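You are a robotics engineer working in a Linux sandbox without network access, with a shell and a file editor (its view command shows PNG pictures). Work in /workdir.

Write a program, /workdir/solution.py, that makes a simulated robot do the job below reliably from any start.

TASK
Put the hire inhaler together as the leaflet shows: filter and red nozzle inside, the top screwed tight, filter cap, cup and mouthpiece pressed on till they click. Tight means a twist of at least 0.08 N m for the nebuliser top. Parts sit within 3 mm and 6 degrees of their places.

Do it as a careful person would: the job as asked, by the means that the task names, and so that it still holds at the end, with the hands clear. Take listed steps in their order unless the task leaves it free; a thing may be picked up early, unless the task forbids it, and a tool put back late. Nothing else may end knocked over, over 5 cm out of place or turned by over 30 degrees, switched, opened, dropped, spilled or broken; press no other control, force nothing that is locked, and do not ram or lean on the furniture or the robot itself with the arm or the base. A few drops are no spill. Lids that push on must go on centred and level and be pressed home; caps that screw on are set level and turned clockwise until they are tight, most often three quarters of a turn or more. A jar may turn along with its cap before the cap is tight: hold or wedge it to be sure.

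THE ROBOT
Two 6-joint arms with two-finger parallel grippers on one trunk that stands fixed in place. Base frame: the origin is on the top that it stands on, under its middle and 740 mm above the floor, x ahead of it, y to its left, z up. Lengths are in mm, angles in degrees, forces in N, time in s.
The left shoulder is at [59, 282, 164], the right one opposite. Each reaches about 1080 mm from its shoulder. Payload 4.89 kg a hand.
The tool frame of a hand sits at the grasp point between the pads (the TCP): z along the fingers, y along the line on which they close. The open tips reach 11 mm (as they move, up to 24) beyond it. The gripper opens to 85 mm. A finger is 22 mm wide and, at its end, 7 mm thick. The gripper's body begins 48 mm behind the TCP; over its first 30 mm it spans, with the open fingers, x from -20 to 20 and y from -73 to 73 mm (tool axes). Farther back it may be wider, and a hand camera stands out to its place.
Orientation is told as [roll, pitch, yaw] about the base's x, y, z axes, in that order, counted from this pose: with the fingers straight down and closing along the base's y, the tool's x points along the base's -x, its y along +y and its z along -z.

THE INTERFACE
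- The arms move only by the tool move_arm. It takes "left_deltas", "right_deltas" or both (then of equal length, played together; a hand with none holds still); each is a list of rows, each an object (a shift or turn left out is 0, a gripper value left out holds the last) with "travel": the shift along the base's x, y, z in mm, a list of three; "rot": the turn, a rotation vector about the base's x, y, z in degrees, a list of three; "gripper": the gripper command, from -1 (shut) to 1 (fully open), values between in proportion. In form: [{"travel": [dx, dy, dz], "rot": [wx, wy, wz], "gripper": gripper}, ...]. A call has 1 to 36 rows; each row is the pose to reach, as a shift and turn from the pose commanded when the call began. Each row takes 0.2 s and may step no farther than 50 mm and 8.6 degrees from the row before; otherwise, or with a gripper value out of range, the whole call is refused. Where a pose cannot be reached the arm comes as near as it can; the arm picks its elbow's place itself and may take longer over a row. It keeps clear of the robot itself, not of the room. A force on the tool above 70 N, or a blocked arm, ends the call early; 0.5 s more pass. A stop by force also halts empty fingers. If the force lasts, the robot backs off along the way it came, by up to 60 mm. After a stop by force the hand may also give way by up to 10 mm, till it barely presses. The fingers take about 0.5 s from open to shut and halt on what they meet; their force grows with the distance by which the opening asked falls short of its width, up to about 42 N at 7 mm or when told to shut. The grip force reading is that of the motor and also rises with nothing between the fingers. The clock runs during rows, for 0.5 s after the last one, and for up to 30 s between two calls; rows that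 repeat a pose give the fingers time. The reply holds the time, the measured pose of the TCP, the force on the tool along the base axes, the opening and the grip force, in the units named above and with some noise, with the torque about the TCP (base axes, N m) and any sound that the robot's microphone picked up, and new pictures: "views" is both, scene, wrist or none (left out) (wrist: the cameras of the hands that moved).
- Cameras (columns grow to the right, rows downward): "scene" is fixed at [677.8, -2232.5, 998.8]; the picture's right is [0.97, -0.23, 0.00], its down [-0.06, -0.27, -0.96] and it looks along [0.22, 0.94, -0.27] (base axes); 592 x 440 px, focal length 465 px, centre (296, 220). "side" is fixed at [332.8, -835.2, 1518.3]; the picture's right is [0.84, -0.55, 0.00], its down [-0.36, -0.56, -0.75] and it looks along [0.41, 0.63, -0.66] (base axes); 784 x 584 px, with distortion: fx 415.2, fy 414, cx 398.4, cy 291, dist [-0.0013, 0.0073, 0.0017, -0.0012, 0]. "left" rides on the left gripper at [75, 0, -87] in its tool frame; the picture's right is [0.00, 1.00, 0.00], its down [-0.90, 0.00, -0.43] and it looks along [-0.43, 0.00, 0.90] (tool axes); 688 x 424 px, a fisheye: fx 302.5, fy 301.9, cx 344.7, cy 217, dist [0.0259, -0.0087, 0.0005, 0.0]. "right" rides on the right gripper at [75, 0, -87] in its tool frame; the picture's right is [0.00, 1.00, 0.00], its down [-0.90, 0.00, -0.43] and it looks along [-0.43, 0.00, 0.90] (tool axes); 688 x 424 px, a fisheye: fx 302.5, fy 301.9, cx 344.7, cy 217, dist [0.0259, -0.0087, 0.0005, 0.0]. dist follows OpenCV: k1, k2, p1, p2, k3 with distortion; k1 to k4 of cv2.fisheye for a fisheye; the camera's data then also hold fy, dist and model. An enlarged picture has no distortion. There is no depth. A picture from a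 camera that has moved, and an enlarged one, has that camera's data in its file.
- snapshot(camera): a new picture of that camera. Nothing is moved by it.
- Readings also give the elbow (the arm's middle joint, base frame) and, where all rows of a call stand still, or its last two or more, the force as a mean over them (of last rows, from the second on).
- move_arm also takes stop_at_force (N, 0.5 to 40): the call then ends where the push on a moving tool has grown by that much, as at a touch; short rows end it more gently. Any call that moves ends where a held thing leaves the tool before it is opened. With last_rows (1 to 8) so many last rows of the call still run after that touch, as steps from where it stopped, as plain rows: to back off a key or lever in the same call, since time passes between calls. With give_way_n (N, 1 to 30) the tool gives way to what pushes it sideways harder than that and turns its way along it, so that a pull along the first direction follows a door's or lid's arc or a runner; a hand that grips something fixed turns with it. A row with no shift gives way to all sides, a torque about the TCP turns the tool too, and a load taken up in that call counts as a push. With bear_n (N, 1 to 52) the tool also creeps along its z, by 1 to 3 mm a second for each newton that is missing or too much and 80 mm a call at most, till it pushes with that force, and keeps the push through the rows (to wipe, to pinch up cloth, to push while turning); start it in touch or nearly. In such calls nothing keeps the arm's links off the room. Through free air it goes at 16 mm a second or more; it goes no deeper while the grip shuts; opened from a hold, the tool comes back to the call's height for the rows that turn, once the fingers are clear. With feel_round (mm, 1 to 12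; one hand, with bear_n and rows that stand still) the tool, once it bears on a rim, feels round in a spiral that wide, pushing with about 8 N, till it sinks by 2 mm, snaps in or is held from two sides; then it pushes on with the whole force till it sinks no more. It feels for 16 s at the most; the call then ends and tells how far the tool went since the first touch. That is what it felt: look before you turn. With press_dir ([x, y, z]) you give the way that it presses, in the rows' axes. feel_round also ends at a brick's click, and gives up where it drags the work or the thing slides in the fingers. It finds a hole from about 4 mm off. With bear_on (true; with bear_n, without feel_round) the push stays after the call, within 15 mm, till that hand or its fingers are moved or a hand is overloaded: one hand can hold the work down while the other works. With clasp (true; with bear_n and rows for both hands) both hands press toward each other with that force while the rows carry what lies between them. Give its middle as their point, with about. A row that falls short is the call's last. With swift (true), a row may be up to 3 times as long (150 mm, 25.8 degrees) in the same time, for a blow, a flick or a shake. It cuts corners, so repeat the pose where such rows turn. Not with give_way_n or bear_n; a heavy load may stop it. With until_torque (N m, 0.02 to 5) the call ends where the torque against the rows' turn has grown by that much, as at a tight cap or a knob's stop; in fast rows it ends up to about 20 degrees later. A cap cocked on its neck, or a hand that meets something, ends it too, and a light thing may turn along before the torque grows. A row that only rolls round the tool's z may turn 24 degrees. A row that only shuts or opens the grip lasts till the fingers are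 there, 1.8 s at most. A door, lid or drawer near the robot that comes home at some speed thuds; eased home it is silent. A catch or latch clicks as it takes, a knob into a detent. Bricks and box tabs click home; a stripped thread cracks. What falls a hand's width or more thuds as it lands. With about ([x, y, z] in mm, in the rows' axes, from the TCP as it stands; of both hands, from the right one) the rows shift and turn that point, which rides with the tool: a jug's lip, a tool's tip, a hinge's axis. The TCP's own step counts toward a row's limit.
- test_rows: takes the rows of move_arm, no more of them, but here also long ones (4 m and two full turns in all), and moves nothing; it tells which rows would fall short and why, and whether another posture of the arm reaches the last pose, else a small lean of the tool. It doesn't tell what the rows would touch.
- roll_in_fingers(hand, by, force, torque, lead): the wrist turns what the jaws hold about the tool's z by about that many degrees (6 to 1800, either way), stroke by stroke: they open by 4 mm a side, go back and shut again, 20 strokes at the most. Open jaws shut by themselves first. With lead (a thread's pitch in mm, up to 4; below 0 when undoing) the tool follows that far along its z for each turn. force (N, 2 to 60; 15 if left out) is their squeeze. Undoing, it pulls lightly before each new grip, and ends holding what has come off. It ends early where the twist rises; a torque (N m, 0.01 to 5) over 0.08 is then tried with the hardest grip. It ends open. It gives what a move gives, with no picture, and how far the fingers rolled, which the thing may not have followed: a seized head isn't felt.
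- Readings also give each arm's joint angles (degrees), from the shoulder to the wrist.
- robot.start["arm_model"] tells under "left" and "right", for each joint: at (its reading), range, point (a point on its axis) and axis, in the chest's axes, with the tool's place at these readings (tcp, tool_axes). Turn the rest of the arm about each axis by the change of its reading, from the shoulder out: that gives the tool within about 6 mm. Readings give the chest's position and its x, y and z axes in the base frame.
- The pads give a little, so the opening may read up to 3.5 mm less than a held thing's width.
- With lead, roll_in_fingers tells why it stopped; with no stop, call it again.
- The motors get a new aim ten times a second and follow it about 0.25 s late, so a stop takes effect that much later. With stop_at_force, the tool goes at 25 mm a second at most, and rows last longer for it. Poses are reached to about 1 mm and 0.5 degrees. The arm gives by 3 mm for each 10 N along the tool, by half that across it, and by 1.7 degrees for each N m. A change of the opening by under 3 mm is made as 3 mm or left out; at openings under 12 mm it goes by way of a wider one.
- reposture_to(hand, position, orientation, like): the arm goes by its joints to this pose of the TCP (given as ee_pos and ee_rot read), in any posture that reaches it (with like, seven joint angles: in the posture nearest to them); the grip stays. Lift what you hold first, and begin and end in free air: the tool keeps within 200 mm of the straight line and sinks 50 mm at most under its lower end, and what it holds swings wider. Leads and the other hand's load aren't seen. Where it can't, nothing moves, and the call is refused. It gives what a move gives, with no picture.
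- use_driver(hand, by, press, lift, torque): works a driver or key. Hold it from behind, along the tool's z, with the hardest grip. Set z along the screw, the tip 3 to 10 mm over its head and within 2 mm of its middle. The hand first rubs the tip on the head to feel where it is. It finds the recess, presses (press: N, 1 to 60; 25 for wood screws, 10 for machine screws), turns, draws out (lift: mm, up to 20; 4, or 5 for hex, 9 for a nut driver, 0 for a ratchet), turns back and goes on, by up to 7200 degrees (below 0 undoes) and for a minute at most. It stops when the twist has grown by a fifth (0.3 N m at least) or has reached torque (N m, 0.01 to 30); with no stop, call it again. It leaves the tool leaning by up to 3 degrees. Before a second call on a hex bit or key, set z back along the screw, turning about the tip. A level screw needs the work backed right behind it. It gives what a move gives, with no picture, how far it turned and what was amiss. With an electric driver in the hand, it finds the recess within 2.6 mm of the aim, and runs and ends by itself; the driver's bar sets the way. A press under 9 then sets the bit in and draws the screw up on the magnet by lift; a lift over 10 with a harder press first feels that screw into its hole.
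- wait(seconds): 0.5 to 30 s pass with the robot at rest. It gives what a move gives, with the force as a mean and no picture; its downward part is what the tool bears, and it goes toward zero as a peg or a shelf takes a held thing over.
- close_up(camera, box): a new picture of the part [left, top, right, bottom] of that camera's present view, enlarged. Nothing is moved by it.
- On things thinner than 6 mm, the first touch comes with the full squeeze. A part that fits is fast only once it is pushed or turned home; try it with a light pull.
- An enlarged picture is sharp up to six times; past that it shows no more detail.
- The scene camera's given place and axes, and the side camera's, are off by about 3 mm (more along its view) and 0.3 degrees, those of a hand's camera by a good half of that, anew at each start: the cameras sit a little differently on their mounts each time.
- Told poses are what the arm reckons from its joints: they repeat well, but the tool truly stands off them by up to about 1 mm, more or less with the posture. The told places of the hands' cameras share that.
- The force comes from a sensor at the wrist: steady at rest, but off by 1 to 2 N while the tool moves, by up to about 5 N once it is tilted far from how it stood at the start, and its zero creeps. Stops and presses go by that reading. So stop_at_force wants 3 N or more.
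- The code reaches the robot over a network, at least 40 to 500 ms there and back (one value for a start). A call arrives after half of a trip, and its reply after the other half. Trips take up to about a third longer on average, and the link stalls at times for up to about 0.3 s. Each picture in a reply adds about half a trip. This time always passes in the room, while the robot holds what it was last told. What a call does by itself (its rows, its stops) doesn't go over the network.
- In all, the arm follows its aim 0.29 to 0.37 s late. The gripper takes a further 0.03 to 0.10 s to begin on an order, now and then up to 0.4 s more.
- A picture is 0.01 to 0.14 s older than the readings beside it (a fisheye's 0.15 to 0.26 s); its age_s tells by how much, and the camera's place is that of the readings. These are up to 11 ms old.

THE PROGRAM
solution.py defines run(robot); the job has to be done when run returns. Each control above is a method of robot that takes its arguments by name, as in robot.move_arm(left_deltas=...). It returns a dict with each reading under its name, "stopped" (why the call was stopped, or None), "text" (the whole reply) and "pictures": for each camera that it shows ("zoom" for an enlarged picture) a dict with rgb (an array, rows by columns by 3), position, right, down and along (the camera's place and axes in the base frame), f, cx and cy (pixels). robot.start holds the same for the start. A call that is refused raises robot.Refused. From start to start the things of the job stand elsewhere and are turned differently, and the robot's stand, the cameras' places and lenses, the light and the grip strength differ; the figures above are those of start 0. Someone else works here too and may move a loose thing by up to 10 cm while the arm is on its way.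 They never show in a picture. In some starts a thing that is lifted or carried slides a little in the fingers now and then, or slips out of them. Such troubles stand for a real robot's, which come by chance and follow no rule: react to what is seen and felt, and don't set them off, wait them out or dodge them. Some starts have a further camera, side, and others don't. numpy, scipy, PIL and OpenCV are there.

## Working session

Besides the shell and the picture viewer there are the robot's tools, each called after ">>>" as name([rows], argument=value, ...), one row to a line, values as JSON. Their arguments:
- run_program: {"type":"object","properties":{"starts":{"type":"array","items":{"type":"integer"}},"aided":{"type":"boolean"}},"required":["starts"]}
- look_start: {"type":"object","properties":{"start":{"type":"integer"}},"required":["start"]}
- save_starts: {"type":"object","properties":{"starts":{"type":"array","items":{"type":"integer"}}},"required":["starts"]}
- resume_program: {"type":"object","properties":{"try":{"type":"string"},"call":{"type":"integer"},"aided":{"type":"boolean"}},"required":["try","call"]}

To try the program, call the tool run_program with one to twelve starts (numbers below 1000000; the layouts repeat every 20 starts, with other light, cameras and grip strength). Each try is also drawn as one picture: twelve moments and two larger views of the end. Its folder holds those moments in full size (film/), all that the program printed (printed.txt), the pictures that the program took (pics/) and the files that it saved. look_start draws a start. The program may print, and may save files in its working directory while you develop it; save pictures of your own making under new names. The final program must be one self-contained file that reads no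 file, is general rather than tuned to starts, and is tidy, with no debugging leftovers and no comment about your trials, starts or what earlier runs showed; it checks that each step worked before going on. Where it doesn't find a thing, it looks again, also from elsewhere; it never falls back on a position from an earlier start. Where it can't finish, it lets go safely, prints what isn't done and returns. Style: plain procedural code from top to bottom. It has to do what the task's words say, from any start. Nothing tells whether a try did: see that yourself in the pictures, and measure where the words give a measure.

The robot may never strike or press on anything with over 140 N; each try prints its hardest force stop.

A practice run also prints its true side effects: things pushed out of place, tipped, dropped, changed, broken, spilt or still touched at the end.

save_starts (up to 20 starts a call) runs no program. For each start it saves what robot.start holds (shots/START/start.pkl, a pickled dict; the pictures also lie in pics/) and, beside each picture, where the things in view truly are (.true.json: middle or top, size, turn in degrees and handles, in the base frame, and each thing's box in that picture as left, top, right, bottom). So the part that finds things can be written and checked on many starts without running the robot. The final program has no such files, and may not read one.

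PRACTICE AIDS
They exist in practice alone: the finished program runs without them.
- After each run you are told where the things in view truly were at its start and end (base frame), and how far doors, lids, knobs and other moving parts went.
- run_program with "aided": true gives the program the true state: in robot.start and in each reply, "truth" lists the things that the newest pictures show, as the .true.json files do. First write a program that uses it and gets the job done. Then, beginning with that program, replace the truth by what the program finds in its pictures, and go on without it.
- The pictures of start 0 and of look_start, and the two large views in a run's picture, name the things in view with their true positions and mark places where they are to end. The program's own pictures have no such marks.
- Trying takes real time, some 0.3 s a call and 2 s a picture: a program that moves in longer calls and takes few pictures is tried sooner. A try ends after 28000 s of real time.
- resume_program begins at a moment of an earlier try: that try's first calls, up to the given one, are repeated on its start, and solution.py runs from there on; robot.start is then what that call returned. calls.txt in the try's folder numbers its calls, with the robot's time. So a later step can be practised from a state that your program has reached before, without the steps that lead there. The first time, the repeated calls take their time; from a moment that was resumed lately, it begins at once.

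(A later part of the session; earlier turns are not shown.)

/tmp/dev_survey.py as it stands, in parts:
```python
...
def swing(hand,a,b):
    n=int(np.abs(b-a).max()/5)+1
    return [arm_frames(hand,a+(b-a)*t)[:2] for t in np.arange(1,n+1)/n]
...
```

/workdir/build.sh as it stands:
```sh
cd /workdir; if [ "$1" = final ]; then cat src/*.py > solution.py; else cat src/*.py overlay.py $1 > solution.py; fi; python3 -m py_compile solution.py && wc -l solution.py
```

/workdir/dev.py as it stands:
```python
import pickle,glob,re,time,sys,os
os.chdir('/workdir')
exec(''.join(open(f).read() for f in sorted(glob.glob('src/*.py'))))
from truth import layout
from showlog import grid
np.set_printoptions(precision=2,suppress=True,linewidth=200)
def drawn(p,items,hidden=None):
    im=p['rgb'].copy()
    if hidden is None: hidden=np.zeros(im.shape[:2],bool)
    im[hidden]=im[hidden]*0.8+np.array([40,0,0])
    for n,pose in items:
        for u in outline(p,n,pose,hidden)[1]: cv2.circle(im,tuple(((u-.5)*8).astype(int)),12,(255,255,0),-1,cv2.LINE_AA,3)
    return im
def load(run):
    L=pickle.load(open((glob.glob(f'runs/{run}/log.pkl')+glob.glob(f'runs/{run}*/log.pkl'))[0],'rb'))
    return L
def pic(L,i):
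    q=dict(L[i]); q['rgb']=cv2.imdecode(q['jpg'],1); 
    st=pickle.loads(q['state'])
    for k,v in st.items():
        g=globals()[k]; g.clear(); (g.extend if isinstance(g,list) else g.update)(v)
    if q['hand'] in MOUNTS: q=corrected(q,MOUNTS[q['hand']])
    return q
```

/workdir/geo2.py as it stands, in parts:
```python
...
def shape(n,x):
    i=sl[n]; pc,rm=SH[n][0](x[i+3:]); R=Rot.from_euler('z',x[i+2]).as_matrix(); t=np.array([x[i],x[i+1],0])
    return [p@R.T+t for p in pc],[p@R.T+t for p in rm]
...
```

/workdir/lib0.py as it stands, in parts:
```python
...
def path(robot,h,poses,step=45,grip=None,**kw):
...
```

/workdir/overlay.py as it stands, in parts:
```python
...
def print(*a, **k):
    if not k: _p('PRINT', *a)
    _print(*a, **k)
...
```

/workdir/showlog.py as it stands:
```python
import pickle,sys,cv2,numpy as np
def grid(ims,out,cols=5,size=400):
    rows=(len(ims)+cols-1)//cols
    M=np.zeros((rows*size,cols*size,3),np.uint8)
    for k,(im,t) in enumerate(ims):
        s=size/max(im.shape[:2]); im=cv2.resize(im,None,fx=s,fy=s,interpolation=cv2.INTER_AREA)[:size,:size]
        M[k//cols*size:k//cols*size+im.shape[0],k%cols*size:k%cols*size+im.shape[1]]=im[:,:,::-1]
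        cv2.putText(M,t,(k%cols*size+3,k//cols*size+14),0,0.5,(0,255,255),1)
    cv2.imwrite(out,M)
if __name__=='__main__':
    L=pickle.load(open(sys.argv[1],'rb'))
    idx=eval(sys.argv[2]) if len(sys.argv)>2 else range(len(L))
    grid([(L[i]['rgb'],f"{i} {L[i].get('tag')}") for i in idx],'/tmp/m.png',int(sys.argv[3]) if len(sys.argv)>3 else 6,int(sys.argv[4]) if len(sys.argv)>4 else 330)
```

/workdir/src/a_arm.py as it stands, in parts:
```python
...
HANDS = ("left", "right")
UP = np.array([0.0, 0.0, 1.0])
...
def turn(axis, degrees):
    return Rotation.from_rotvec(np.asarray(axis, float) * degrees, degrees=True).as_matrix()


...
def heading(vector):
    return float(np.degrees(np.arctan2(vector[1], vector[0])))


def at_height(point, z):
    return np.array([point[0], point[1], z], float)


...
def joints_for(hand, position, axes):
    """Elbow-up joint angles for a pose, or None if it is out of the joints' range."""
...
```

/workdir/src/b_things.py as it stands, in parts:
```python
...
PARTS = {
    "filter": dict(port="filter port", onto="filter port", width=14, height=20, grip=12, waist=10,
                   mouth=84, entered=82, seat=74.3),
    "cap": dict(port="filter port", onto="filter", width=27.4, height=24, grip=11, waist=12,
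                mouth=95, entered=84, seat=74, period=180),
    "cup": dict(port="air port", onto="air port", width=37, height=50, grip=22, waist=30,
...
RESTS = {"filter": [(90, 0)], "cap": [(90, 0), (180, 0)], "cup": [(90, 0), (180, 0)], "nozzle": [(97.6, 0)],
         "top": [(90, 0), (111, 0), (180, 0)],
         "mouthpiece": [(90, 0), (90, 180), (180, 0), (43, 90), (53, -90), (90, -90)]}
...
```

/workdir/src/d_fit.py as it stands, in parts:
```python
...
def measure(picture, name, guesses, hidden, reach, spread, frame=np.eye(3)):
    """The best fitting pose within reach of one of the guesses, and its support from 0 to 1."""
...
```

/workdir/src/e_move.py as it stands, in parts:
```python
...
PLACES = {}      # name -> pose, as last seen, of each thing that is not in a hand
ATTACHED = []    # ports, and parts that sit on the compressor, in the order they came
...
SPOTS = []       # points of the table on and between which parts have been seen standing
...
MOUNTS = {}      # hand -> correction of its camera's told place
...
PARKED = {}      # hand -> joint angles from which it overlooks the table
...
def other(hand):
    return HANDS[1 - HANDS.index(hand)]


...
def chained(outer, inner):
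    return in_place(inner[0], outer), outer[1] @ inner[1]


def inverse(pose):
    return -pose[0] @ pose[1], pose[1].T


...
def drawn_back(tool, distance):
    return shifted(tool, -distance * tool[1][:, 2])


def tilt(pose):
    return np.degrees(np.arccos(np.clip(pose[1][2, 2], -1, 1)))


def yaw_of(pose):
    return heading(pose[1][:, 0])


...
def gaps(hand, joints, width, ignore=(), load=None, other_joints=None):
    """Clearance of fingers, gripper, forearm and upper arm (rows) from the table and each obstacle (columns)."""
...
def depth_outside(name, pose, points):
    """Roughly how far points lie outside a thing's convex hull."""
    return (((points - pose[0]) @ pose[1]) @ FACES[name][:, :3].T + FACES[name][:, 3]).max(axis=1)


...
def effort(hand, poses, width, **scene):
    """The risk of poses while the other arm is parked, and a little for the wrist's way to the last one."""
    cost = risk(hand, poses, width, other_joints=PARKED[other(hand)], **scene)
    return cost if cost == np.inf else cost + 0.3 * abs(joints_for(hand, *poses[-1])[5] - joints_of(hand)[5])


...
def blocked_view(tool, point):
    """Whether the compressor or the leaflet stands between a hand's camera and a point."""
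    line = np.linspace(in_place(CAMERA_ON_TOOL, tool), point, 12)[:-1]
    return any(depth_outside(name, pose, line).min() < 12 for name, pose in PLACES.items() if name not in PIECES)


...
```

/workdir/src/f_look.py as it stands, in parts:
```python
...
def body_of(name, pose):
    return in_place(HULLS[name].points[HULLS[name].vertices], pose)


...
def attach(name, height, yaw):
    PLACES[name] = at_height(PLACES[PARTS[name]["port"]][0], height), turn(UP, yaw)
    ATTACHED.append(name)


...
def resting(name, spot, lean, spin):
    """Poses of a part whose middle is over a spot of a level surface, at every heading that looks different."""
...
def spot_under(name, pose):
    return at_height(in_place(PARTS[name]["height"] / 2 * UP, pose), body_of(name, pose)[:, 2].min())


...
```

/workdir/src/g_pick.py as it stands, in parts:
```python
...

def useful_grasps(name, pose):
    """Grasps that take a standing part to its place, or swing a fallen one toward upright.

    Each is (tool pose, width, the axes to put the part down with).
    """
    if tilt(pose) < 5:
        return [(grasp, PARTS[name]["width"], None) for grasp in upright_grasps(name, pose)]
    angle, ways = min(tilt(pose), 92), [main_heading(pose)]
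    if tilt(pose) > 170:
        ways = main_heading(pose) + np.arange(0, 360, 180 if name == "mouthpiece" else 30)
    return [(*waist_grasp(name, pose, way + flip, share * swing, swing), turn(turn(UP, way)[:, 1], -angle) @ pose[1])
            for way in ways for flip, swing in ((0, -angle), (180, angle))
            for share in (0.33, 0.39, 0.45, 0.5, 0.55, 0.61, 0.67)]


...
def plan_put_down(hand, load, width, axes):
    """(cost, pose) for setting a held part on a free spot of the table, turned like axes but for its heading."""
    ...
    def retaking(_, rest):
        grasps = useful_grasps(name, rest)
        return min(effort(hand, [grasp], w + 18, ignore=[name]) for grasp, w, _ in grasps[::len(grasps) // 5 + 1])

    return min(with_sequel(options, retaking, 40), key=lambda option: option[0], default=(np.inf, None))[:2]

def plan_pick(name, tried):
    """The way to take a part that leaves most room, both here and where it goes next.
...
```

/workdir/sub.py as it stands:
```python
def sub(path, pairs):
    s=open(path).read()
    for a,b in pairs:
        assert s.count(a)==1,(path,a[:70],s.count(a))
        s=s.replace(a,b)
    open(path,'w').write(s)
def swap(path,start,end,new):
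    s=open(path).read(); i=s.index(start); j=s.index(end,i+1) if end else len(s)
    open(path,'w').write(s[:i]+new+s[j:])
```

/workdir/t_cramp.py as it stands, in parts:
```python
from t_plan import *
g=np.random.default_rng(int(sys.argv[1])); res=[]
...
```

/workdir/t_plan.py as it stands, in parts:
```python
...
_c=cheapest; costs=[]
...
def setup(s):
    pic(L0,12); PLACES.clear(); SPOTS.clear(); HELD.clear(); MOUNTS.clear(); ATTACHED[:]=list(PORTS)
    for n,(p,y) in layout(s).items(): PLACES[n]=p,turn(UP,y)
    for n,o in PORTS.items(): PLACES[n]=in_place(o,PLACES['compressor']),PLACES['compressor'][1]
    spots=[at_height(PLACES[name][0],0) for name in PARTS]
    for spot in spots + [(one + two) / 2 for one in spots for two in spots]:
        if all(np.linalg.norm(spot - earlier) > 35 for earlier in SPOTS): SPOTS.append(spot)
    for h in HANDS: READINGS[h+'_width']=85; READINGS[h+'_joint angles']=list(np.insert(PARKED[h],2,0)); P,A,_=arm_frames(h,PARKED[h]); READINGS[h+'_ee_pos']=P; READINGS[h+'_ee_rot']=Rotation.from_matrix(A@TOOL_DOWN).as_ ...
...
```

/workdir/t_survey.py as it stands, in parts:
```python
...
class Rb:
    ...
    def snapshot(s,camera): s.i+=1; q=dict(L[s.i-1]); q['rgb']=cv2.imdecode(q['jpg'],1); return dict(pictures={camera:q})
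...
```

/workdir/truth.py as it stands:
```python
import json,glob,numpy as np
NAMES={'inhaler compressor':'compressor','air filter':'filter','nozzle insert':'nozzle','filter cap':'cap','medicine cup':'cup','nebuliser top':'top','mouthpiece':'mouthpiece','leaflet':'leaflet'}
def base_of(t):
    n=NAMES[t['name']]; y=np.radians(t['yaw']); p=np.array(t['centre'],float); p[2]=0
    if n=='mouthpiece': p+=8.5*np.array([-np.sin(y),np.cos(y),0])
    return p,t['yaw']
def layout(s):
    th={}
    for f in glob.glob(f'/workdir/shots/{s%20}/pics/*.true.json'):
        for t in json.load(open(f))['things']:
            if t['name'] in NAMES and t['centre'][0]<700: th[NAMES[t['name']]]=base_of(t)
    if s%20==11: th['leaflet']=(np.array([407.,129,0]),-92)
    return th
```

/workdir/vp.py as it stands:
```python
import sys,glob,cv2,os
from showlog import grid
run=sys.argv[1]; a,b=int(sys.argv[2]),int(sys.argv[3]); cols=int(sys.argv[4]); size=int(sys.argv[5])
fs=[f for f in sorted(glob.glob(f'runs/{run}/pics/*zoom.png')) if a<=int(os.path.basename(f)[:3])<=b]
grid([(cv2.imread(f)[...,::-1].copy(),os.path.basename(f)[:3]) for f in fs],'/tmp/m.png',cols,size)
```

View /tmp/m.png

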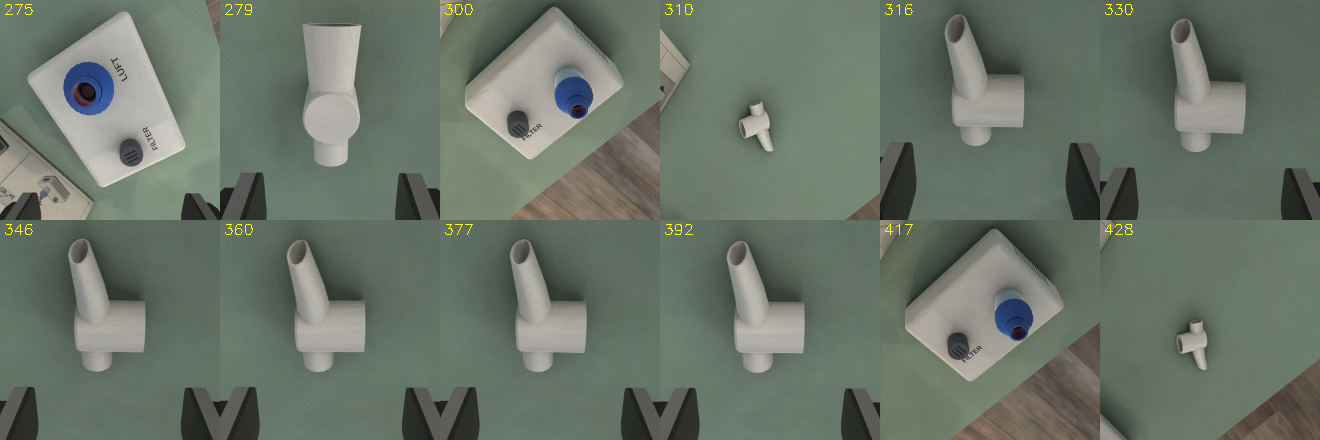

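```bash
cd /workdir && cp solution.py solution_028.py && cp -r src src_028 && sh build.sh && python3 vp.py 028_start119 429 600 6 220
```

```text
1567 solution.py
```

View /tmp/m.png

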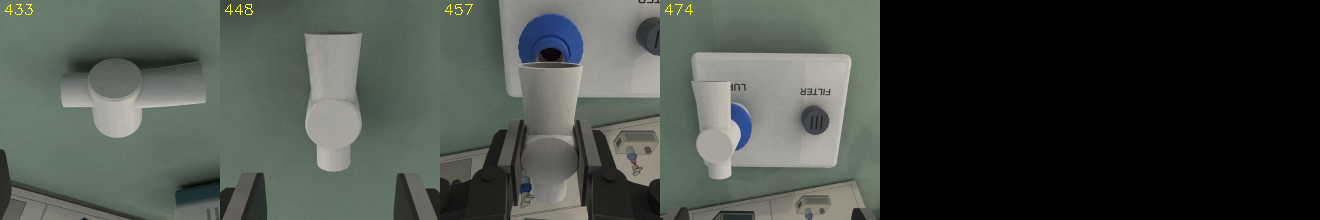

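>>> run_program(starts=[119,115], aided=true)

```text
start 119: the program ran to its end; ended at 586 s after 276 calls; force stops 0; side effects: none; picture: runs/029_start119/film.png
truly, at the start (base frame, mm): inhaler compressor middle [331.0, 18.0, 43.0], turned 44.0 degrees; air filter middle [320.0, -125.0, 10.0], turned 44.0 degrees; nozzle insert middle [173.0, 15.0, 23.0], turned 59.0 degrees; filter cap middle [246.0, -136.0, 12.0], turned 20.0 degrees; medicine cup middle [503.0, 83.0, 25.0], turned 79.0 degrees; nebuliser top middle [431.0, 170.0, 21.0], turned 69.0 degrees; mouthpiece middle [549.0, 222.0, 19.0], turned 55.0 degrees; leaflet middle [185.0, 231.0, 133.0], turned 57.0 degrees
truly, at the end (base frame, mm): inhaler compressor middle [331.0, 18.0, 43.0], turned 44.0 degrees; nozzle insert middle [360.0, 46.0, 115.0], turned 17.0 degrees; filter cap middle [297.0, -15.0, 86.0], turned 44.0 degrees; medicine cup middle [360.0, 46.0, 99.0], turned 82.0 degrees; nebuliser top middle [360.0, 46.0, 137.0], turned -106.0 degrees; mouthpiece middle [366.0, 40.0, 161.0], turned 45.0 degrees
The inhaler is put together.
twist 0.00 twist 0.26 | 586s cpu 65

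start 115: the program ran to its end; ended at 475 s after 258 calls; force stops 0; side effects: none; picture: runs/029_start115/film.png
truly, at the start (base frame, mm): inhaler compressor middle [280.0, -25.0, 43.0], turned 157.0 degrees; air filter middle [465.0, -7.0, 10.0], turned 104.0 degrees; nozzle insert middle [415.0, -166.0, 23.0], turned 160.0 degrees; filter cap middle [379.0, -208.0, 12.0], turned 109.0 degrees; medicine cup middle [225.0, 133.0, 25.0], turned 136.0 degrees; nebuliser top middle [92.0, 70.0, 21.0], turned 164.0 degrees; mouthpiece middle [69.0, 157.0, 19.0], turned 167.0 degrees; leaflet middle [161.0, -235.0, 133.0], turned 140.0 degrees
truly, at the end (base frame, mm): inhaler compressor middle [280.0, -25.0, 43.0], turned 157.0 degrees; air filter middle [324.0, -44.0, 84.0], turned 93.0 degrees; nozzle insert middle [243.0, -10.0, 115.0], turned 160.0 degrees; filter cap middle [324.0, -44.0, 86.0], turned 157.0 degrees; medicine cup middle [243.0, -10.0, 99.0], turned 121.0 degrees; nebuliser top middle [243.0, -10.0, 137.0], turned -9.0 degrees; mouthpiece middle [246.0, -2.0, 161.0], turned 158.0 degrees
The inhaler is put together.
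twist 0.01 twist 0.34 | 475s cpu 65
```

```bash
cd /workdir && cat runs/028_start119/pics/316_zoom.json | head -c 700; echo; cat > t_side.py <<'E'
import dev, json
from dev import *
L=load('029_start119')
i=[k for k,q in enumerate(L) if q['fits'] and q['fits'][0][0]=='mouthpiece' and 'top' in pickle.loads(q['state'])['ATTACHED']][0]
pic(L,i); print(ATTACHED, MOUNTS.keys(), len(SPOTS))
def saved(n):
    j=json.load(open(f'runs/028_start119/pics/{n}_zoom.json'))
    p={k:(np.array(v) if isinstance(v,list) else v) for k,v in j.items()}
    p['rgb']=cv2.imread(f'runs/028_start119/pics/{n}_zoom.png')[...,::-1].copy(); return p
if __name__=='__main__':
  out={}
  for n in (279,310,316,330,346,360,377,392,428,433,448):
    p=saved(n); spot=p['position']+p['along']*(20-p['position'][2])/p['along'][2]; spot[2]=0
    hid=np.zeros(p['rgb'].shape[:2],bool); fits=[]
    for lean,spin in ((0,0),(90,0),(90,180)):
        fits.append(measure(p,'mouthpiece',resting('mouthpiece',spot,lean,spin),hid,16,(3,3,0,0,0,10)))
    f=max(fits,key=lambda f:f[1]); out[n]=f[0]
    print(n,'cam',p['position'],'part',f[0][0],'tilt',round(tilt(f[0])),'axis',round(heading(f[0][1][:,2])),round(f[1],2),flush=True)
  pickle.dump(out,open('/tmp/side.pkl','wb'))
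E
timeout 570 python3 t_side.py
```

```text
{"position": [521.3, 153.5, 153.4], "right": [-0.9411, -0.3383, -0.0005], "down": [-0.2451, 0.6806, 0.6904], "along": [-0.2331, 0.6499, -0.7234], "f": 1115.9, "cx": 346.9, "cy": 319.2, "age_s": 0.174}
['filter port', 'air port', 'filter', 'cap', 'cup', 'nozzle', 'top'] dict_keys(['right']) 19
279 cam [600.6 185.6 202.4] part [540.53 227.3    0.  ] tilt 0 axis 0 0.91
310 cam [250.4 368.5 689.1] part [249.24 -20.7    0.  ] tilt 0 axis 0 0.0
316 cam [521.3 153.5 153.4] part [460.53 271.8   14.1 ] tilt 90 axis 20 0.65
330 cam [540.3  95.4 157.3] part [483.24 202.06  14.1 ] tilt 90 axis 18 0.78
346 cam [535.8  92.6 157.2] part [483.45 201.31  14.1 ] tilt 90 axis 16 0.73
360 cam [533.5  92.  157.4] part [483.38 201.62  14.1 ] tilt 90 axis 16 0.73
377 cam [533.6  92.5 156.6] part [482.94 201.56  14.1 ] tilt 90 axis 14 0.73
392 cam [531.6  91.6 157.2] part [483.53 201.85  14.1 ] tilt 90 axis 15 0.67
428 cam [250.4 368.5 689.1] part [249.24 -20.7    0.  ] tilt 0 axis 0 0.0
433 cam [655.5 229.  120.1] part [483.46 199.77  14.1 ] tilt 90 axis 13 0.85
448 cam [391.9 110.5 202.7] part [464.73 128.97   0.  ] tilt 0 axis 0 0.89
```

```bash
cd /workdir && cat > /tmp/t.py <<'E'
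import sys; sys.path.insert(0,'/workdir')
from t_side import *
out=pickle.load(open('/tmp/side.pkl','rb'))
name='mouthpiece'
for n in (316,346):
    pose=PLACES[name]=out[n]; spot=spot_under(name,pose); print('==',n,pose[0])
    for hand in HANDS:
        for grasp,width,axes in useful_grasps(name,pose):
            hover=drawn_back(grasp,70); c=effort(hand,[grasp,hover],min(width+18,85),ignore=[name])
            if c<9000:
                load=name,chained(inverse(grasp),pose)
                print(hand,f'lean {180-tilt(grasp):.0f} toward {heading(grasp[1][:,2]):.0f} w {width:.0f} pick {c:.0f} blocked {blocked_view(hover,spot+5*UP)} put {plan_put_down(hand,load,width,axes)[0]:.0f}')
    r=plan_pick(name,[]); print('plan',r[0],'w',round(r[3]),'carry' if r[4] is not None and abs(r[4][2,2])<0.5 else 'right')
E
python3 /tmp/t.py
```

```text
['filter port', 'air port', 'filter', 'cap', 'cup', 'nozzle', 'top'] dict_keys(['right']) 19
== 316 [460.53 271.8   14.1 ]
plan right w 37 carry
== 346 [483.45 201.31  14.1 ]
plan right w 37 carry
```

```bash
cd /workdir && cat > /tmp/t.py <<'E'
import sys; sys.path.insert(0,'/workdir')
from t_side import *
out=pickle.load(open('/tmp/side.pkl','rb'))
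name='mouthpiece'
print([n for n in PLACES if n!=name], PLACES['leaflet'][0], yaw_of(PLACES['leaflet']))
for n in (346,433):
    pose=PLACES[name]=out[n]; spot=spot_under(name,pose); print('==',n,pose[0])
    for hand in HANDS:
        for grasp,width,axes in useful_grasps(name,pose)[::2]:
            hover=drawn_back(grasp,70); c=effort(hand,[grasp,hover],min(width+18,85),ignore=[name])
            j=joints_for(hand,*grasp); jh=joints_for(hand,*hover)
            g=None if j is None else gaps(hand,j,85,ignore=[name],other_joints=PARKED[other(hand)])
            print(hand,f'lean {180-tilt(grasp):.0f} toward {heading(grasp[1][:,2]):.0f} w {width:.0f} pick {c:.0f}', None if j is None else j.round(), 'hover', jh is not None, '' if g is None else [(int(a),int(b),int(g[a,b])) for a,b in zip(*np.where(g<10))])
E
python3 /tmp/t.py; grep -n "def plan_put_down" -A22 src/g_pick.py | head -5
```

```text
['filter port', 'air port', 'filter', 'cap', 'cup', 'nozzle', 'top'] dict_keys(['right']) 19
['compressor', 'filter port', 'air port', 'leaflet', 'filter', 'cap', 'cup', 'nozzle', 'top'] [173.81 239.01   0.  ] 58.06311076069045
== 346 [483.45 201.31  14.1 ]
left lean 30 toward -164 w 71 pick 70072 [  5.  29. 103. 103.  80.  18.] hover True [(0, 0, 8), (3, 8, -34)]
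left lean 40 toward -164 w 71 pick 96301 [ 4. 34. 95. 90. 78. 15.] hover True [(0, 0, 7), (3, 8, -39)]
left lean 49 toward -164 w 71 pick 143926 [ 3. 39. 89. 80. 76. 12.] hover True [(0, 0, 7), (3, 8, -50)]
left lean 60 toward -164 w 71 pick 150102 [ 2. 46. 81. 68. 75.  9.] hover True [(0, 0, 5), (1, 0, 3), (3, 8, -50)]
left lean 35 toward -164 w 71 pick 75277 [   5.   31.   99.   97.   79. -163.] hover True [(0, 0, 7), (3, 8, -36)]
left lean 45 toward -164 w 71 pick 126985 [   4.   37.   92.   85.   77. -166.] hover True [(0, 0, 7), (1, 0, 7), (3, 8, -44)]
left lean 55 toward -164 w 71 pick inf [   3.   42.   85.   74.   75. -169.] hover False [(0, 0, 6), (1, 0, -14), (3, 8, -53)]
right lean 30 toward -164 w 71 pick inf [40. 65. 36. 73. 78. 22.] hover False [(0, 0, 8)]
right lean 40 toward -164 w 71 pick inf None hover False 
right lean 49 toward -164 w 71 pick inf None hover False 
right lean 60 toward -164 w 71 pick inf None hover False 
right lean 35 toward -164 w 71 pick inf [  39.   70.   24.   62.   77. -160.] hover False [(0, 0, 7)]
right lean 45 toward -164 w 71 pick inf None hover False 
right lean 55 toward -164 w 71 pick inf None hover False 
== 433 [483.46 199.77  14.1 ]
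left lean 30 toward -167 w 71 pick 69721 [  6.  29. 102. 103.  81.  16.] hover True [(0, 0, 8), (3, 8, -34)]
left lean 40 toward -167 w 71 pick 95664 [ 5. 35. 94. 90. 79. 14.] hover True [(0, 0, 7), (3, 8, -38)]
left lean 49 toward -167 w 71 pick 147965 [ 4. 40. 88. 79. 77. 11.] hover True [(0, 0, 7), (3, 8, -50)]
left lean 60 toward -167 w 71 pick 147449 [ 3. 46. 80. 67. 76.  8.] hover True [(0, 0, 5), (1, 0, 3), (3, 8, -51)]
left lean 35 toward -167 w 71 pick 77087 [   5.   32.   98.   96.   80. -165.] hover True [(0, 0, 7), (3, 8, -36)]
left lean 45 toward -167 w 71 pick 126597 [   5.   37.   91.   84.   78. -168.] hover True [(0, 0, 7), (1, 0, 7), (3, 8, -44)]
left lean 55 toward -167 w 71 pick inf None hover False 
right lean 30 toward -167 w 71 pick 124 [39. 63. 38. 75. 77. 24.] hover True [(0, 0, 8)]
right lean 40 toward -167 w 71 pick inf [38. 77. 13. 52. 74. 20.] hover False [(0, 0, 7)]
right lean 49 toward -167 w 71 pick inf None hover False 
right lean 60 toward -167 w 71 pick inf None hover False 
right lean 35 toward -167 w 71 pick inf [  39.   68.   29.   65.   75. -158.] hover False [(0, 0, 7)]
right lean 45 toward -167 w 71 pick inf None hover False 
right lean 55 toward -167 w 71 pick inf None hover False 
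71:def plan_put_down(hand, load, width, axes):
72-    """(cost, pose) for setting a held part on a free spot of the table, turned like axes but for its heading."""
73-    name, in_tool = load
74-    options = []
75-    for spot in SPOTS:
```

```bash
cd /workdir && cat > t_right.py <<'E'
import t_plan, dev
from t_plan import *
# planner only: a part has fallen near where it stood; how many rounds until it can be taken upright?
g=np.random.default_rng(int(sys.argv[1])); res=[]; t0=time.time()
for k in range(int(sys.argv[2])):
    s=int(g.integers(20)); name=list(PARTS)[k%6] if k%2 else 'mouthpiece'
    if k%2: name=list(PARTS)[(k//2)%5]
    setup(s)
    if 'leaflet' not in PLACES: g.uniform(size=30); continue
    for n in PARTS:
        if n==name: break
        attach(n,PARTS[n]['seat'],yaw_of(PLACES['compressor']))
    h=np.random.default_rng(k+1000*int(sys.argv[1])); home=PLACES.pop(name)[0]
    while True:
        rest=RESTS[name][h.integers(len(RESTS[name]))]; spot=home+np.append(h.normal(0,35,2),0)
        ps=resting(name,spot,*rest); pose=ps[h.integers(len(ps))]
        if all(depth_outside(n,p,body_of(name,pose)).min()>4 for n,p in PLACES.items()) and np.linalg.norm(spot[:2])>110: break
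    PLACES[name]=pose; trail=''
    try:
        for r in range(7):
            hand,grasp,hover,width,axes=plan_pick(name,[])
            if axes is None: break
            load=name,chained(inverse(grasp),PLACES[name]); trail+=hand[0]+('c' if np.allclose(axes,PLACES[name][1]) else 's')+' '
            del PLACES[name]
            put,=_c([plan_put_down(hand,load,width,axes)],'no room')
            new=chained(put,load[1]); new=(new[0]+np.append(h.normal(0,2,2),0),turn(UP,h.normal(0,3))@new[1])
            PLACES[name]=new if tilt(new)>30 else (at_height(new[0],0),turn(UP,yaw_of(new)))
        else: r=99
    except (Trouble,NameError,Exception) as e: r=-1; trail+=repr(e)[:40]
    res.append(r)
    if r<0 or r>2: print(k,s,name,rest,spot.round()[:2],r,trail,flush=True)
print({r:res.count(r) for r in sorted(set(res))},f'{time.time()-t0:.0f}s')
E
sed -i 's/^from t_plan import \*/from t_plan import *\n_c=t_plan._c/' t_right.py
(timeout 560 python3 t_right.py 1 90 > /tmp/before.txt 2>&1 &) ; sleep 12
python3 - <<'E'
from sub import *
sub('src/g_pick.py',[('''        grasps = useful_grasps(name, rest)
        return min(effort(hand, [grasp], w + 18, ignore=[name]) for grasp, w, _ in grasps[::len(grasps) // 5 + 1])
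''','''        grasps = useful_grasps(name, rest)
        return min(effort(hand, [grasp, drawn_back(grasp, 100)], min(w + 18, 85), ignore=[name])
                   for grasp, w, _ in grasps[::len(grasps) // 5 + 1])
''')])
E
timeout 545 python3 t_right.py 1 90 > /tmp/after.txt 2>&1; echo BEFORE; cat /tmp/before.txt; echo AFTER; cat /tmp/after.txt
```

```text
BEFORE
9 6 top (180, 0) [404. 271.] 3 rs rc rs 
38 10 mouthpiece (180, 0) [ 20. 200.] 3 lc ls ls 
39 5 top (111, 0) [131.  31.] 3 lc lc ls 
47 19 nozzle (97.6, 0) [115.  19.] -1 Trouble('the nozzle is out of reach')
69 5 top (111, 0) [143.  39.] 4 lc lc lc ls 
71 8 filter (90, 0) [282. -74.] 99 lc lc lc lc lc lc lc 
76 15 mouthpiece (180, 0) [111.  91.] 3 ls lc ls 
81 6 filter (90, 0) [264. -81.] 3 lc rc rs 
AFTER
9 6 top (180, 0) [404. 271.] 3 rs rc rs 
38 10 mouthpiece (180, 0) [ 20. 200.] 3 lc ls ls 
47 19 nozzle (97.6, 0) [115.  19.] -1 Trouble('the nozzle is out of reach')
```

```bash
cd /workdir && sleep 30; cat /tmp/before.txt | tail -2; echo; cat /tmp/after.txt | tail -2; pgrep -af t_right; (timeout 1500 python3 t_right.py 1 90 > /tmp/after.txt 2>&1 &); (timeout 1500 python3 t_right.py 2 90 > /tmp/after2.txt 2>&1 &); sleep 540; cat /tmp/after.txt /tmp/after2.txt
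```

```text
76 15 mouthpiece (180, 0) [111.  91.] 3 ls lc ls 
81 6 filter (90, 0) [264. -81.] 3 lc rc rs 

38 10 mouthpiece (180, 0) [ 20. 200.] 3 lc ls ls 
47 19 nozzle (97.6, 0) [115.  19.] -1 Trouble('the nozzle is out of reach')
9 6 top (180, 0) [404. 271.] 3 rs rc rs 
38 10 mouthpiece (180, 0) [ 20. 200.] 3 lc ls ls 
47 19 nozzle (97.6, 0) [115.  19.] -1 Trouble('the nozzle is out of reach')
14 15 mouthpiece (180, 0) [113. 155.] 3 lc ls ls 
32 15 mouthpiece (180, 0) [  8. 171.] 3 lc ls ls 
33 10 cap (180, 0) [ 403. -197.] 3 ls lc ls 
38 10 mouthpiece (90, -90) [  8. 265.] -1 Trouble('the mouthpiece is out of reach'
63 8 cap (90, 0) [250. -59.] 99 rc rc rc rc rc rc rc 
69 7 top (111, 0) [404. 267.] 3 rc rc rs 
```

```bash
cd /workdir && sleep 120; cat /tmp/after.txt /tmp/after2.txt | grep '{'; pkill -f t_right.py; sed -e 's/^for k in range(int(sys.argv\[2\])):/for k in range(int(sys.argv[2])+1):/' -e "s/^    h=np.random.default_rng(k+/    if k!=int(sys.argv[2]): continue\n    h=np.random.default_rng(k+/" -e "s/^            if axes is None: break/            P=PLACES[name]; print(r,P[0],'cost',round(costs[-1])); print('   ',[(hh[0],round(180-tilt(gg)),round(e),round(min(plan_put_down(hh,(name,chained(inverse(gg),P)),w,a)[0],99999))) for hh in HANDS for gg,w,a in useful_grasps(name,P)[::3] for e in [effort(hh,[gg,drawn_back(gg,70)],min(85,w+18),ignore=[name])] if e<9000 and a is not None])\n            if axes is None or r>2: break/" t_right.py > /tmp/t_one.py; cp /tmp/t_one.py t_one.py; timeout 400 python3 t_one.py 2 63
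```

```text
{-1: 1, 1: 32, 2: 51, 3: 2} 582s
{-1: 1, 1: 34, 2: 47, 3: 4, 99: 1} 561s
0 [254.48 -70.    13.7 ] cost 2909
    []
1 [252.67 -99.79  13.7 ] cost 2730
    [('l', 30, 151, 99999), ('r', 30, 21, 99999)]
2 [256.48 -96.53  13.7 ] cost 2729
    [('l', 30, 103, 99999), ('r', 30, 19, 99999), ('r', 45, 7284, 551)]
3 [ 254.19 -101.26   13.7 ] cost 2729
    [('l', 30, 137, 99999), ('r', 30, 22, 99999), ('r', 45, 7403, 551)]
63 8 cap (90, 0) [250. -59.] 3 rc rc rc 
{3: 1} 15s
```

```bash
cd /workdir && python3 - <<'E'
from sub import *
sub('src/g_pick.py',[('''def useful_grasps(name, pose):
    """Grasps that take a standing part to its place, or swing a fallen one toward upright.

    Each is (tool pose, width, the axes to put the part down with).
''','''def useful_grasps(name, pose, shares=(0.33, 0.39, 0.45, 0.5, 0.55, 0.61, 0.67)):
    """Grasps that take a standing part to its place, or swing a fallen one toward upright.

    The tool starts out leaning by some share of the swing.
    Each is (tool pose, width, the axes to put the part down with).
'''),
('''            for way in ways for flip, swing in ((0, -angle), (180, angle))
            for share in (0.33, 0.39, 0.45, 0.5, 0.55, 0.61, 0.67)]
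''','''            for way in ways for flip, swing in ((0, -angle), (180, angle)) for share in shares]
'''),
('grasps = useful_grasps(name, rest)\n','grasps = useful_grasps(name, rest, [0.5])\n')])
E
(timeout 1500 python3 t_right.py 1 90 > /tmp/after.txt 2>&1 &); (timeout 1500 python3 t_right.py 2 90 > /tmp/after2.txt 2>&1 &); for i in $(seq 56); do sleep 10; pgrep -f t_right.py >/dev/null || break; done; cat /tmp/after.txt /tmp/after2.txt
```

```text
38 10 mouthpiece (180, 0) [ 20. 200.] 3 lc ls ls 
47 19 nozzle (97.6, 0) [115.  19.] -1 Trouble('the nozzle is out of reach')
{-1: 1, 1: 32, 2: 52, 3: 1} 545s
14 15 mouthpiece (180, 0) [113. 155.] 3 lc ls ls 
32 15 mouthpiece (180, 0) [  8. 171.] 3 lc ls ls 
33 10 cap (180, 0) [ 403. -197.] 3 lc ls ls 
38 10 mouthpiece (90, -90) [  8. 265.] -1 Trouble('the mouthpiece is out of reach'
{-1: 1, 1: 35, 2: 48, 3: 3} 542s
```

```bash
cd /workdir && cat > solution.py <<'E'
def run(robot):
    s = robot.start
    print({k: s[k] for k in ("time_s", "right_ee_pos", "right_ee_rot", "right_width", "right_finger_force", "right_wrist_force", "stopped") if k in s})
    print([l for l in s["text"].splitlines() if l.startswith("heard")])
    r = robot.snapshot(camera="right")
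    print([(t["name"], t["centre"], t["yaw"], t["tilt"]) for t in r.get("truth") or [] if t["name"] == "mouthpiece"])
E
```

```text
(no output)
```

>>> resume_program(try="028_start119", call=241, aided=true)

```text
start 119: the program ran to its end; ended at 531 s after 1 calls; force stops 0; side effects: none; picture: runs/030_start119/film.png
truly, at the start (base frame, mm): inhaler compressor middle [331.0, 18.0, 43.0], turned 44.0 degrees; air filter middle [320.0, -125.0, 10.0], turned 44.0 degrees; nozzle insert middle [173.0, 15.0, 23.0], turned 59.0 degrees; filter cap middle [246.0, -136.0, 12.0], turned 20.0 degrees; medicine cup middle [503.0, 83.0, 25.0], turned 79.0 degrees; nebuliser top middle [431.0, 170.0, 21.0], turned 69.0 degrees; mouthpiece middle [549.0, 222.0, 19.0], turned 55.0 degrees; leaflet middle [185.0, 231.0, 133.0], turned 57.0 degrees
truly, at the end (base frame, mm): inhaler compressor middle [331.0, 18.0, 43.0], turned 44.0 degrees; nozzle insert middle [360.0, 46.0, 115.0], turned 44.0 degrees; filter cap middle [297.0, -15.0, 86.0], turned 44.0 degrees; medicine cup middle [360.0, 46.0, 99.0], turned 82.0 degrees; nebuliser top middle [360.0, 46.0, 137.0], turned -110.0 degrees; mouthpiece middle [482.0, 269.0, 14.0], turned 177.0 degrees; leaflet middle [184.0, 232.0, 133.0], turned 57.0 degrees
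{'time_s': 530.0, 'right_ee_pos': [541.6, 226.9, 37.1], 'right_ee_rot': [0.0, -0.1, 144.4], 'right_width': 45.9, 'right_finger_force': 0.0, 'right_wrist_force': [0.7, 1.1, 0.4], 'stopped': None}
[]
[('mouthpiece', [482.0, 269.0, 14.0], 177.0, 92)]
```

>>> resume_program(try="028_start119", call=242, aided=true)

```text
start 119: the program ran to its end; ended at 532 s after 1 calls; force stops 0; side effects: none; picture: runs/031_start119/film.png
truly, at the start (base frame, mm): inhaler compressor middle [331.0, 18.0, 43.0], turned 44.0 degrees; air filter middle [320.0, -125.0, 10.0], turned 44.0 degrees; nozzle insert middle [173.0, 15.0, 23.0], turned 59.0 degrees; filter cap middle [246.0, -136.0, 12.0], turned 20.0 degrees; medicine cup middle [503.0, 83.0, 25.0], turned 79.0 degrees; nebuliser top middle [431.0, 170.0, 21.0], turned 69.0 degrees; mouthpiece middle [549.0, 222.0, 19.0], turned 55.0 degrees; leaflet middle [185.0, 231.0, 133.0], turned 57.0 degrees
truly, at the end (base frame, mm): inhaler compressor middle [331.0, 18.0, 43.0], turned 44.0 degrees; filter cap middle [297.0, -15.0, 86.0], turned 44.0 degrees; medicine cup middle [360.0, 46.0, 99.0], turned 82.0 degrees; nebuliser top middle [360.0, 46.0, 137.0], turned -110.0 degrees; mouthpiece middle [482.0, 269.0, 14.0], turned 177.0 degrees; leaflet middle [184.0, 232.0, 133.0], turned 57.0 degrees
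{'time_s': 531.7, 'right_ee_pos': [541.6, 226.8, 37.0], 'right_ee_rot': [0.0, -0.2, 144.4], 'right_width': 0.0, 'right_finger_force': 33.5, 'right_wrist_force': [0.9, 1.1, 0.8], 'stopped': None}
[]
[('mouthpiece', [482.0, 269.0, 14.0], 177.0, 92)]
```

>>> resume_program(try="028_start119", call=240, aided=true)

```text
start 119: the program ran to its end; ended at 525 s after 1 calls; force stops 0; side effects: none; picture: runs/032_start119/film.png
truly, at the start (base frame, mm): inhaler compressor middle [331.0, 18.0, 43.0], turned 44.0 degrees; air filter middle [320.0, -125.0, 10.0], turned 44.0 degrees; nozzle insert middle [173.0, 15.0, 23.0], turned 59.0 degrees; filter cap middle [246.0, -136.0, 12.0], turned 20.0 degrees; medicine cup middle [503.0, 83.0, 25.0], turned 79.0 degrees; nebuliser top middle [431.0, 170.0, 21.0], turned 69.0 degrees; mouthpiece middle [549.0, 222.0, 19.0], turned 55.0 degrees; leaflet middle [185.0, 231.0, 133.0], turned 57.0 degrees
truly, at the end (base frame, mm): inhaler compressor middle [331.0, 18.0, 43.0], turned 44.0 degrees; nozzle insert middle [360.0, 46.0, 115.0], turned 44.0 degrees; filter cap middle [297.0, -15.0, 86.0], turned 44.0 degrees; medicine cup middle [360.0, 46.0, 99.0], turned 82.0 degrees; nebuliser top middle [360.0, 46.0, 137.0], turned -110.0 degrees; mouthpiece middle [549.0, 222.0, 19.0], turned 55.0 degrees; leaflet middle [184.0, 232.0, 133.0], turned 57.0 degrees
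{'time_s': 524.8, 'right_ee_pos': [541.8, 226.8, 114.7], 'right_ee_rot': [0.0, -0.1, 144.4], 'right_width': 45.9, 'right_finger_force': 0.0, 'right_wrist_force': [0.7, 1.7, 0.5], 'stopped': None}
[]
[('mouthpiece', [549.0, 222.0, 19.0], 55.0, 0)]
```

```bash
cd /workdir && sh build.sh final && awk 'length>120' solution.py; timeout 500 python3 t_plan.py | grep -E "NONE|^5 |^10 |^19 "; grep -n -i -E "pickle|open\(|truth|trial|start [0-9]|debug" solution.py; diff solution_028.py solution.py
```

```text
1485 solution.py
5 19 fil l 447 e100 | cap l 459 e96 | cup l 303 e148 | noz l 302 e87 | top l 600 e141 | mou l C 2759 e151 4s
10 18 fil l 445 e87 | cap l 465 e88 | cup l 412 e144 | noz r 300 e113 | top l 372 e148 | mou l C 2760 e141 5s
19 19 fil r 819 e138 | cap l 460 e107 | cup r 312 e92 | noz r 396 e128 | top l 301 e131 | mou r 304 e61 3s
1070c1070
< def useful_grasps(name, pose):
---
> def useful_grasps(name, pose, shares=(0.33, 0.39, 0.45, 0.5, 0.55, 0.61, 0.67)):
1072a1073
>     The tool starts out leaning by some share of the swing.
1081,1082c1082
<             for way in ways for flip, swing in ((0, -angle), (180, angle))
<             for share in (0.33, 0.39, 0.45, 0.5, 0.55, 0.61, 0.67)]
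---
>             for way in ways for flip, swing in ((0, -angle), (180, angle)) for share in shares]
1118,1119c1118,1120
<         grasps = useful_grasps(name, rest)
<         return min(effort(hand, [grasp], w + 18, ignore=[name]) for grasp, w, _ in grasps[::len(grasps) // 5 + 1])
---
>         grasps = useful_grasps(name, rest, [0.5])
>         return min(effort(hand, [grasp, drawn_back(grasp, 100)], min(w + 18, 85), ignore=[name])
>                    for grasp, w, _ in grasps[::len(grasps) // 5 + 1])
```

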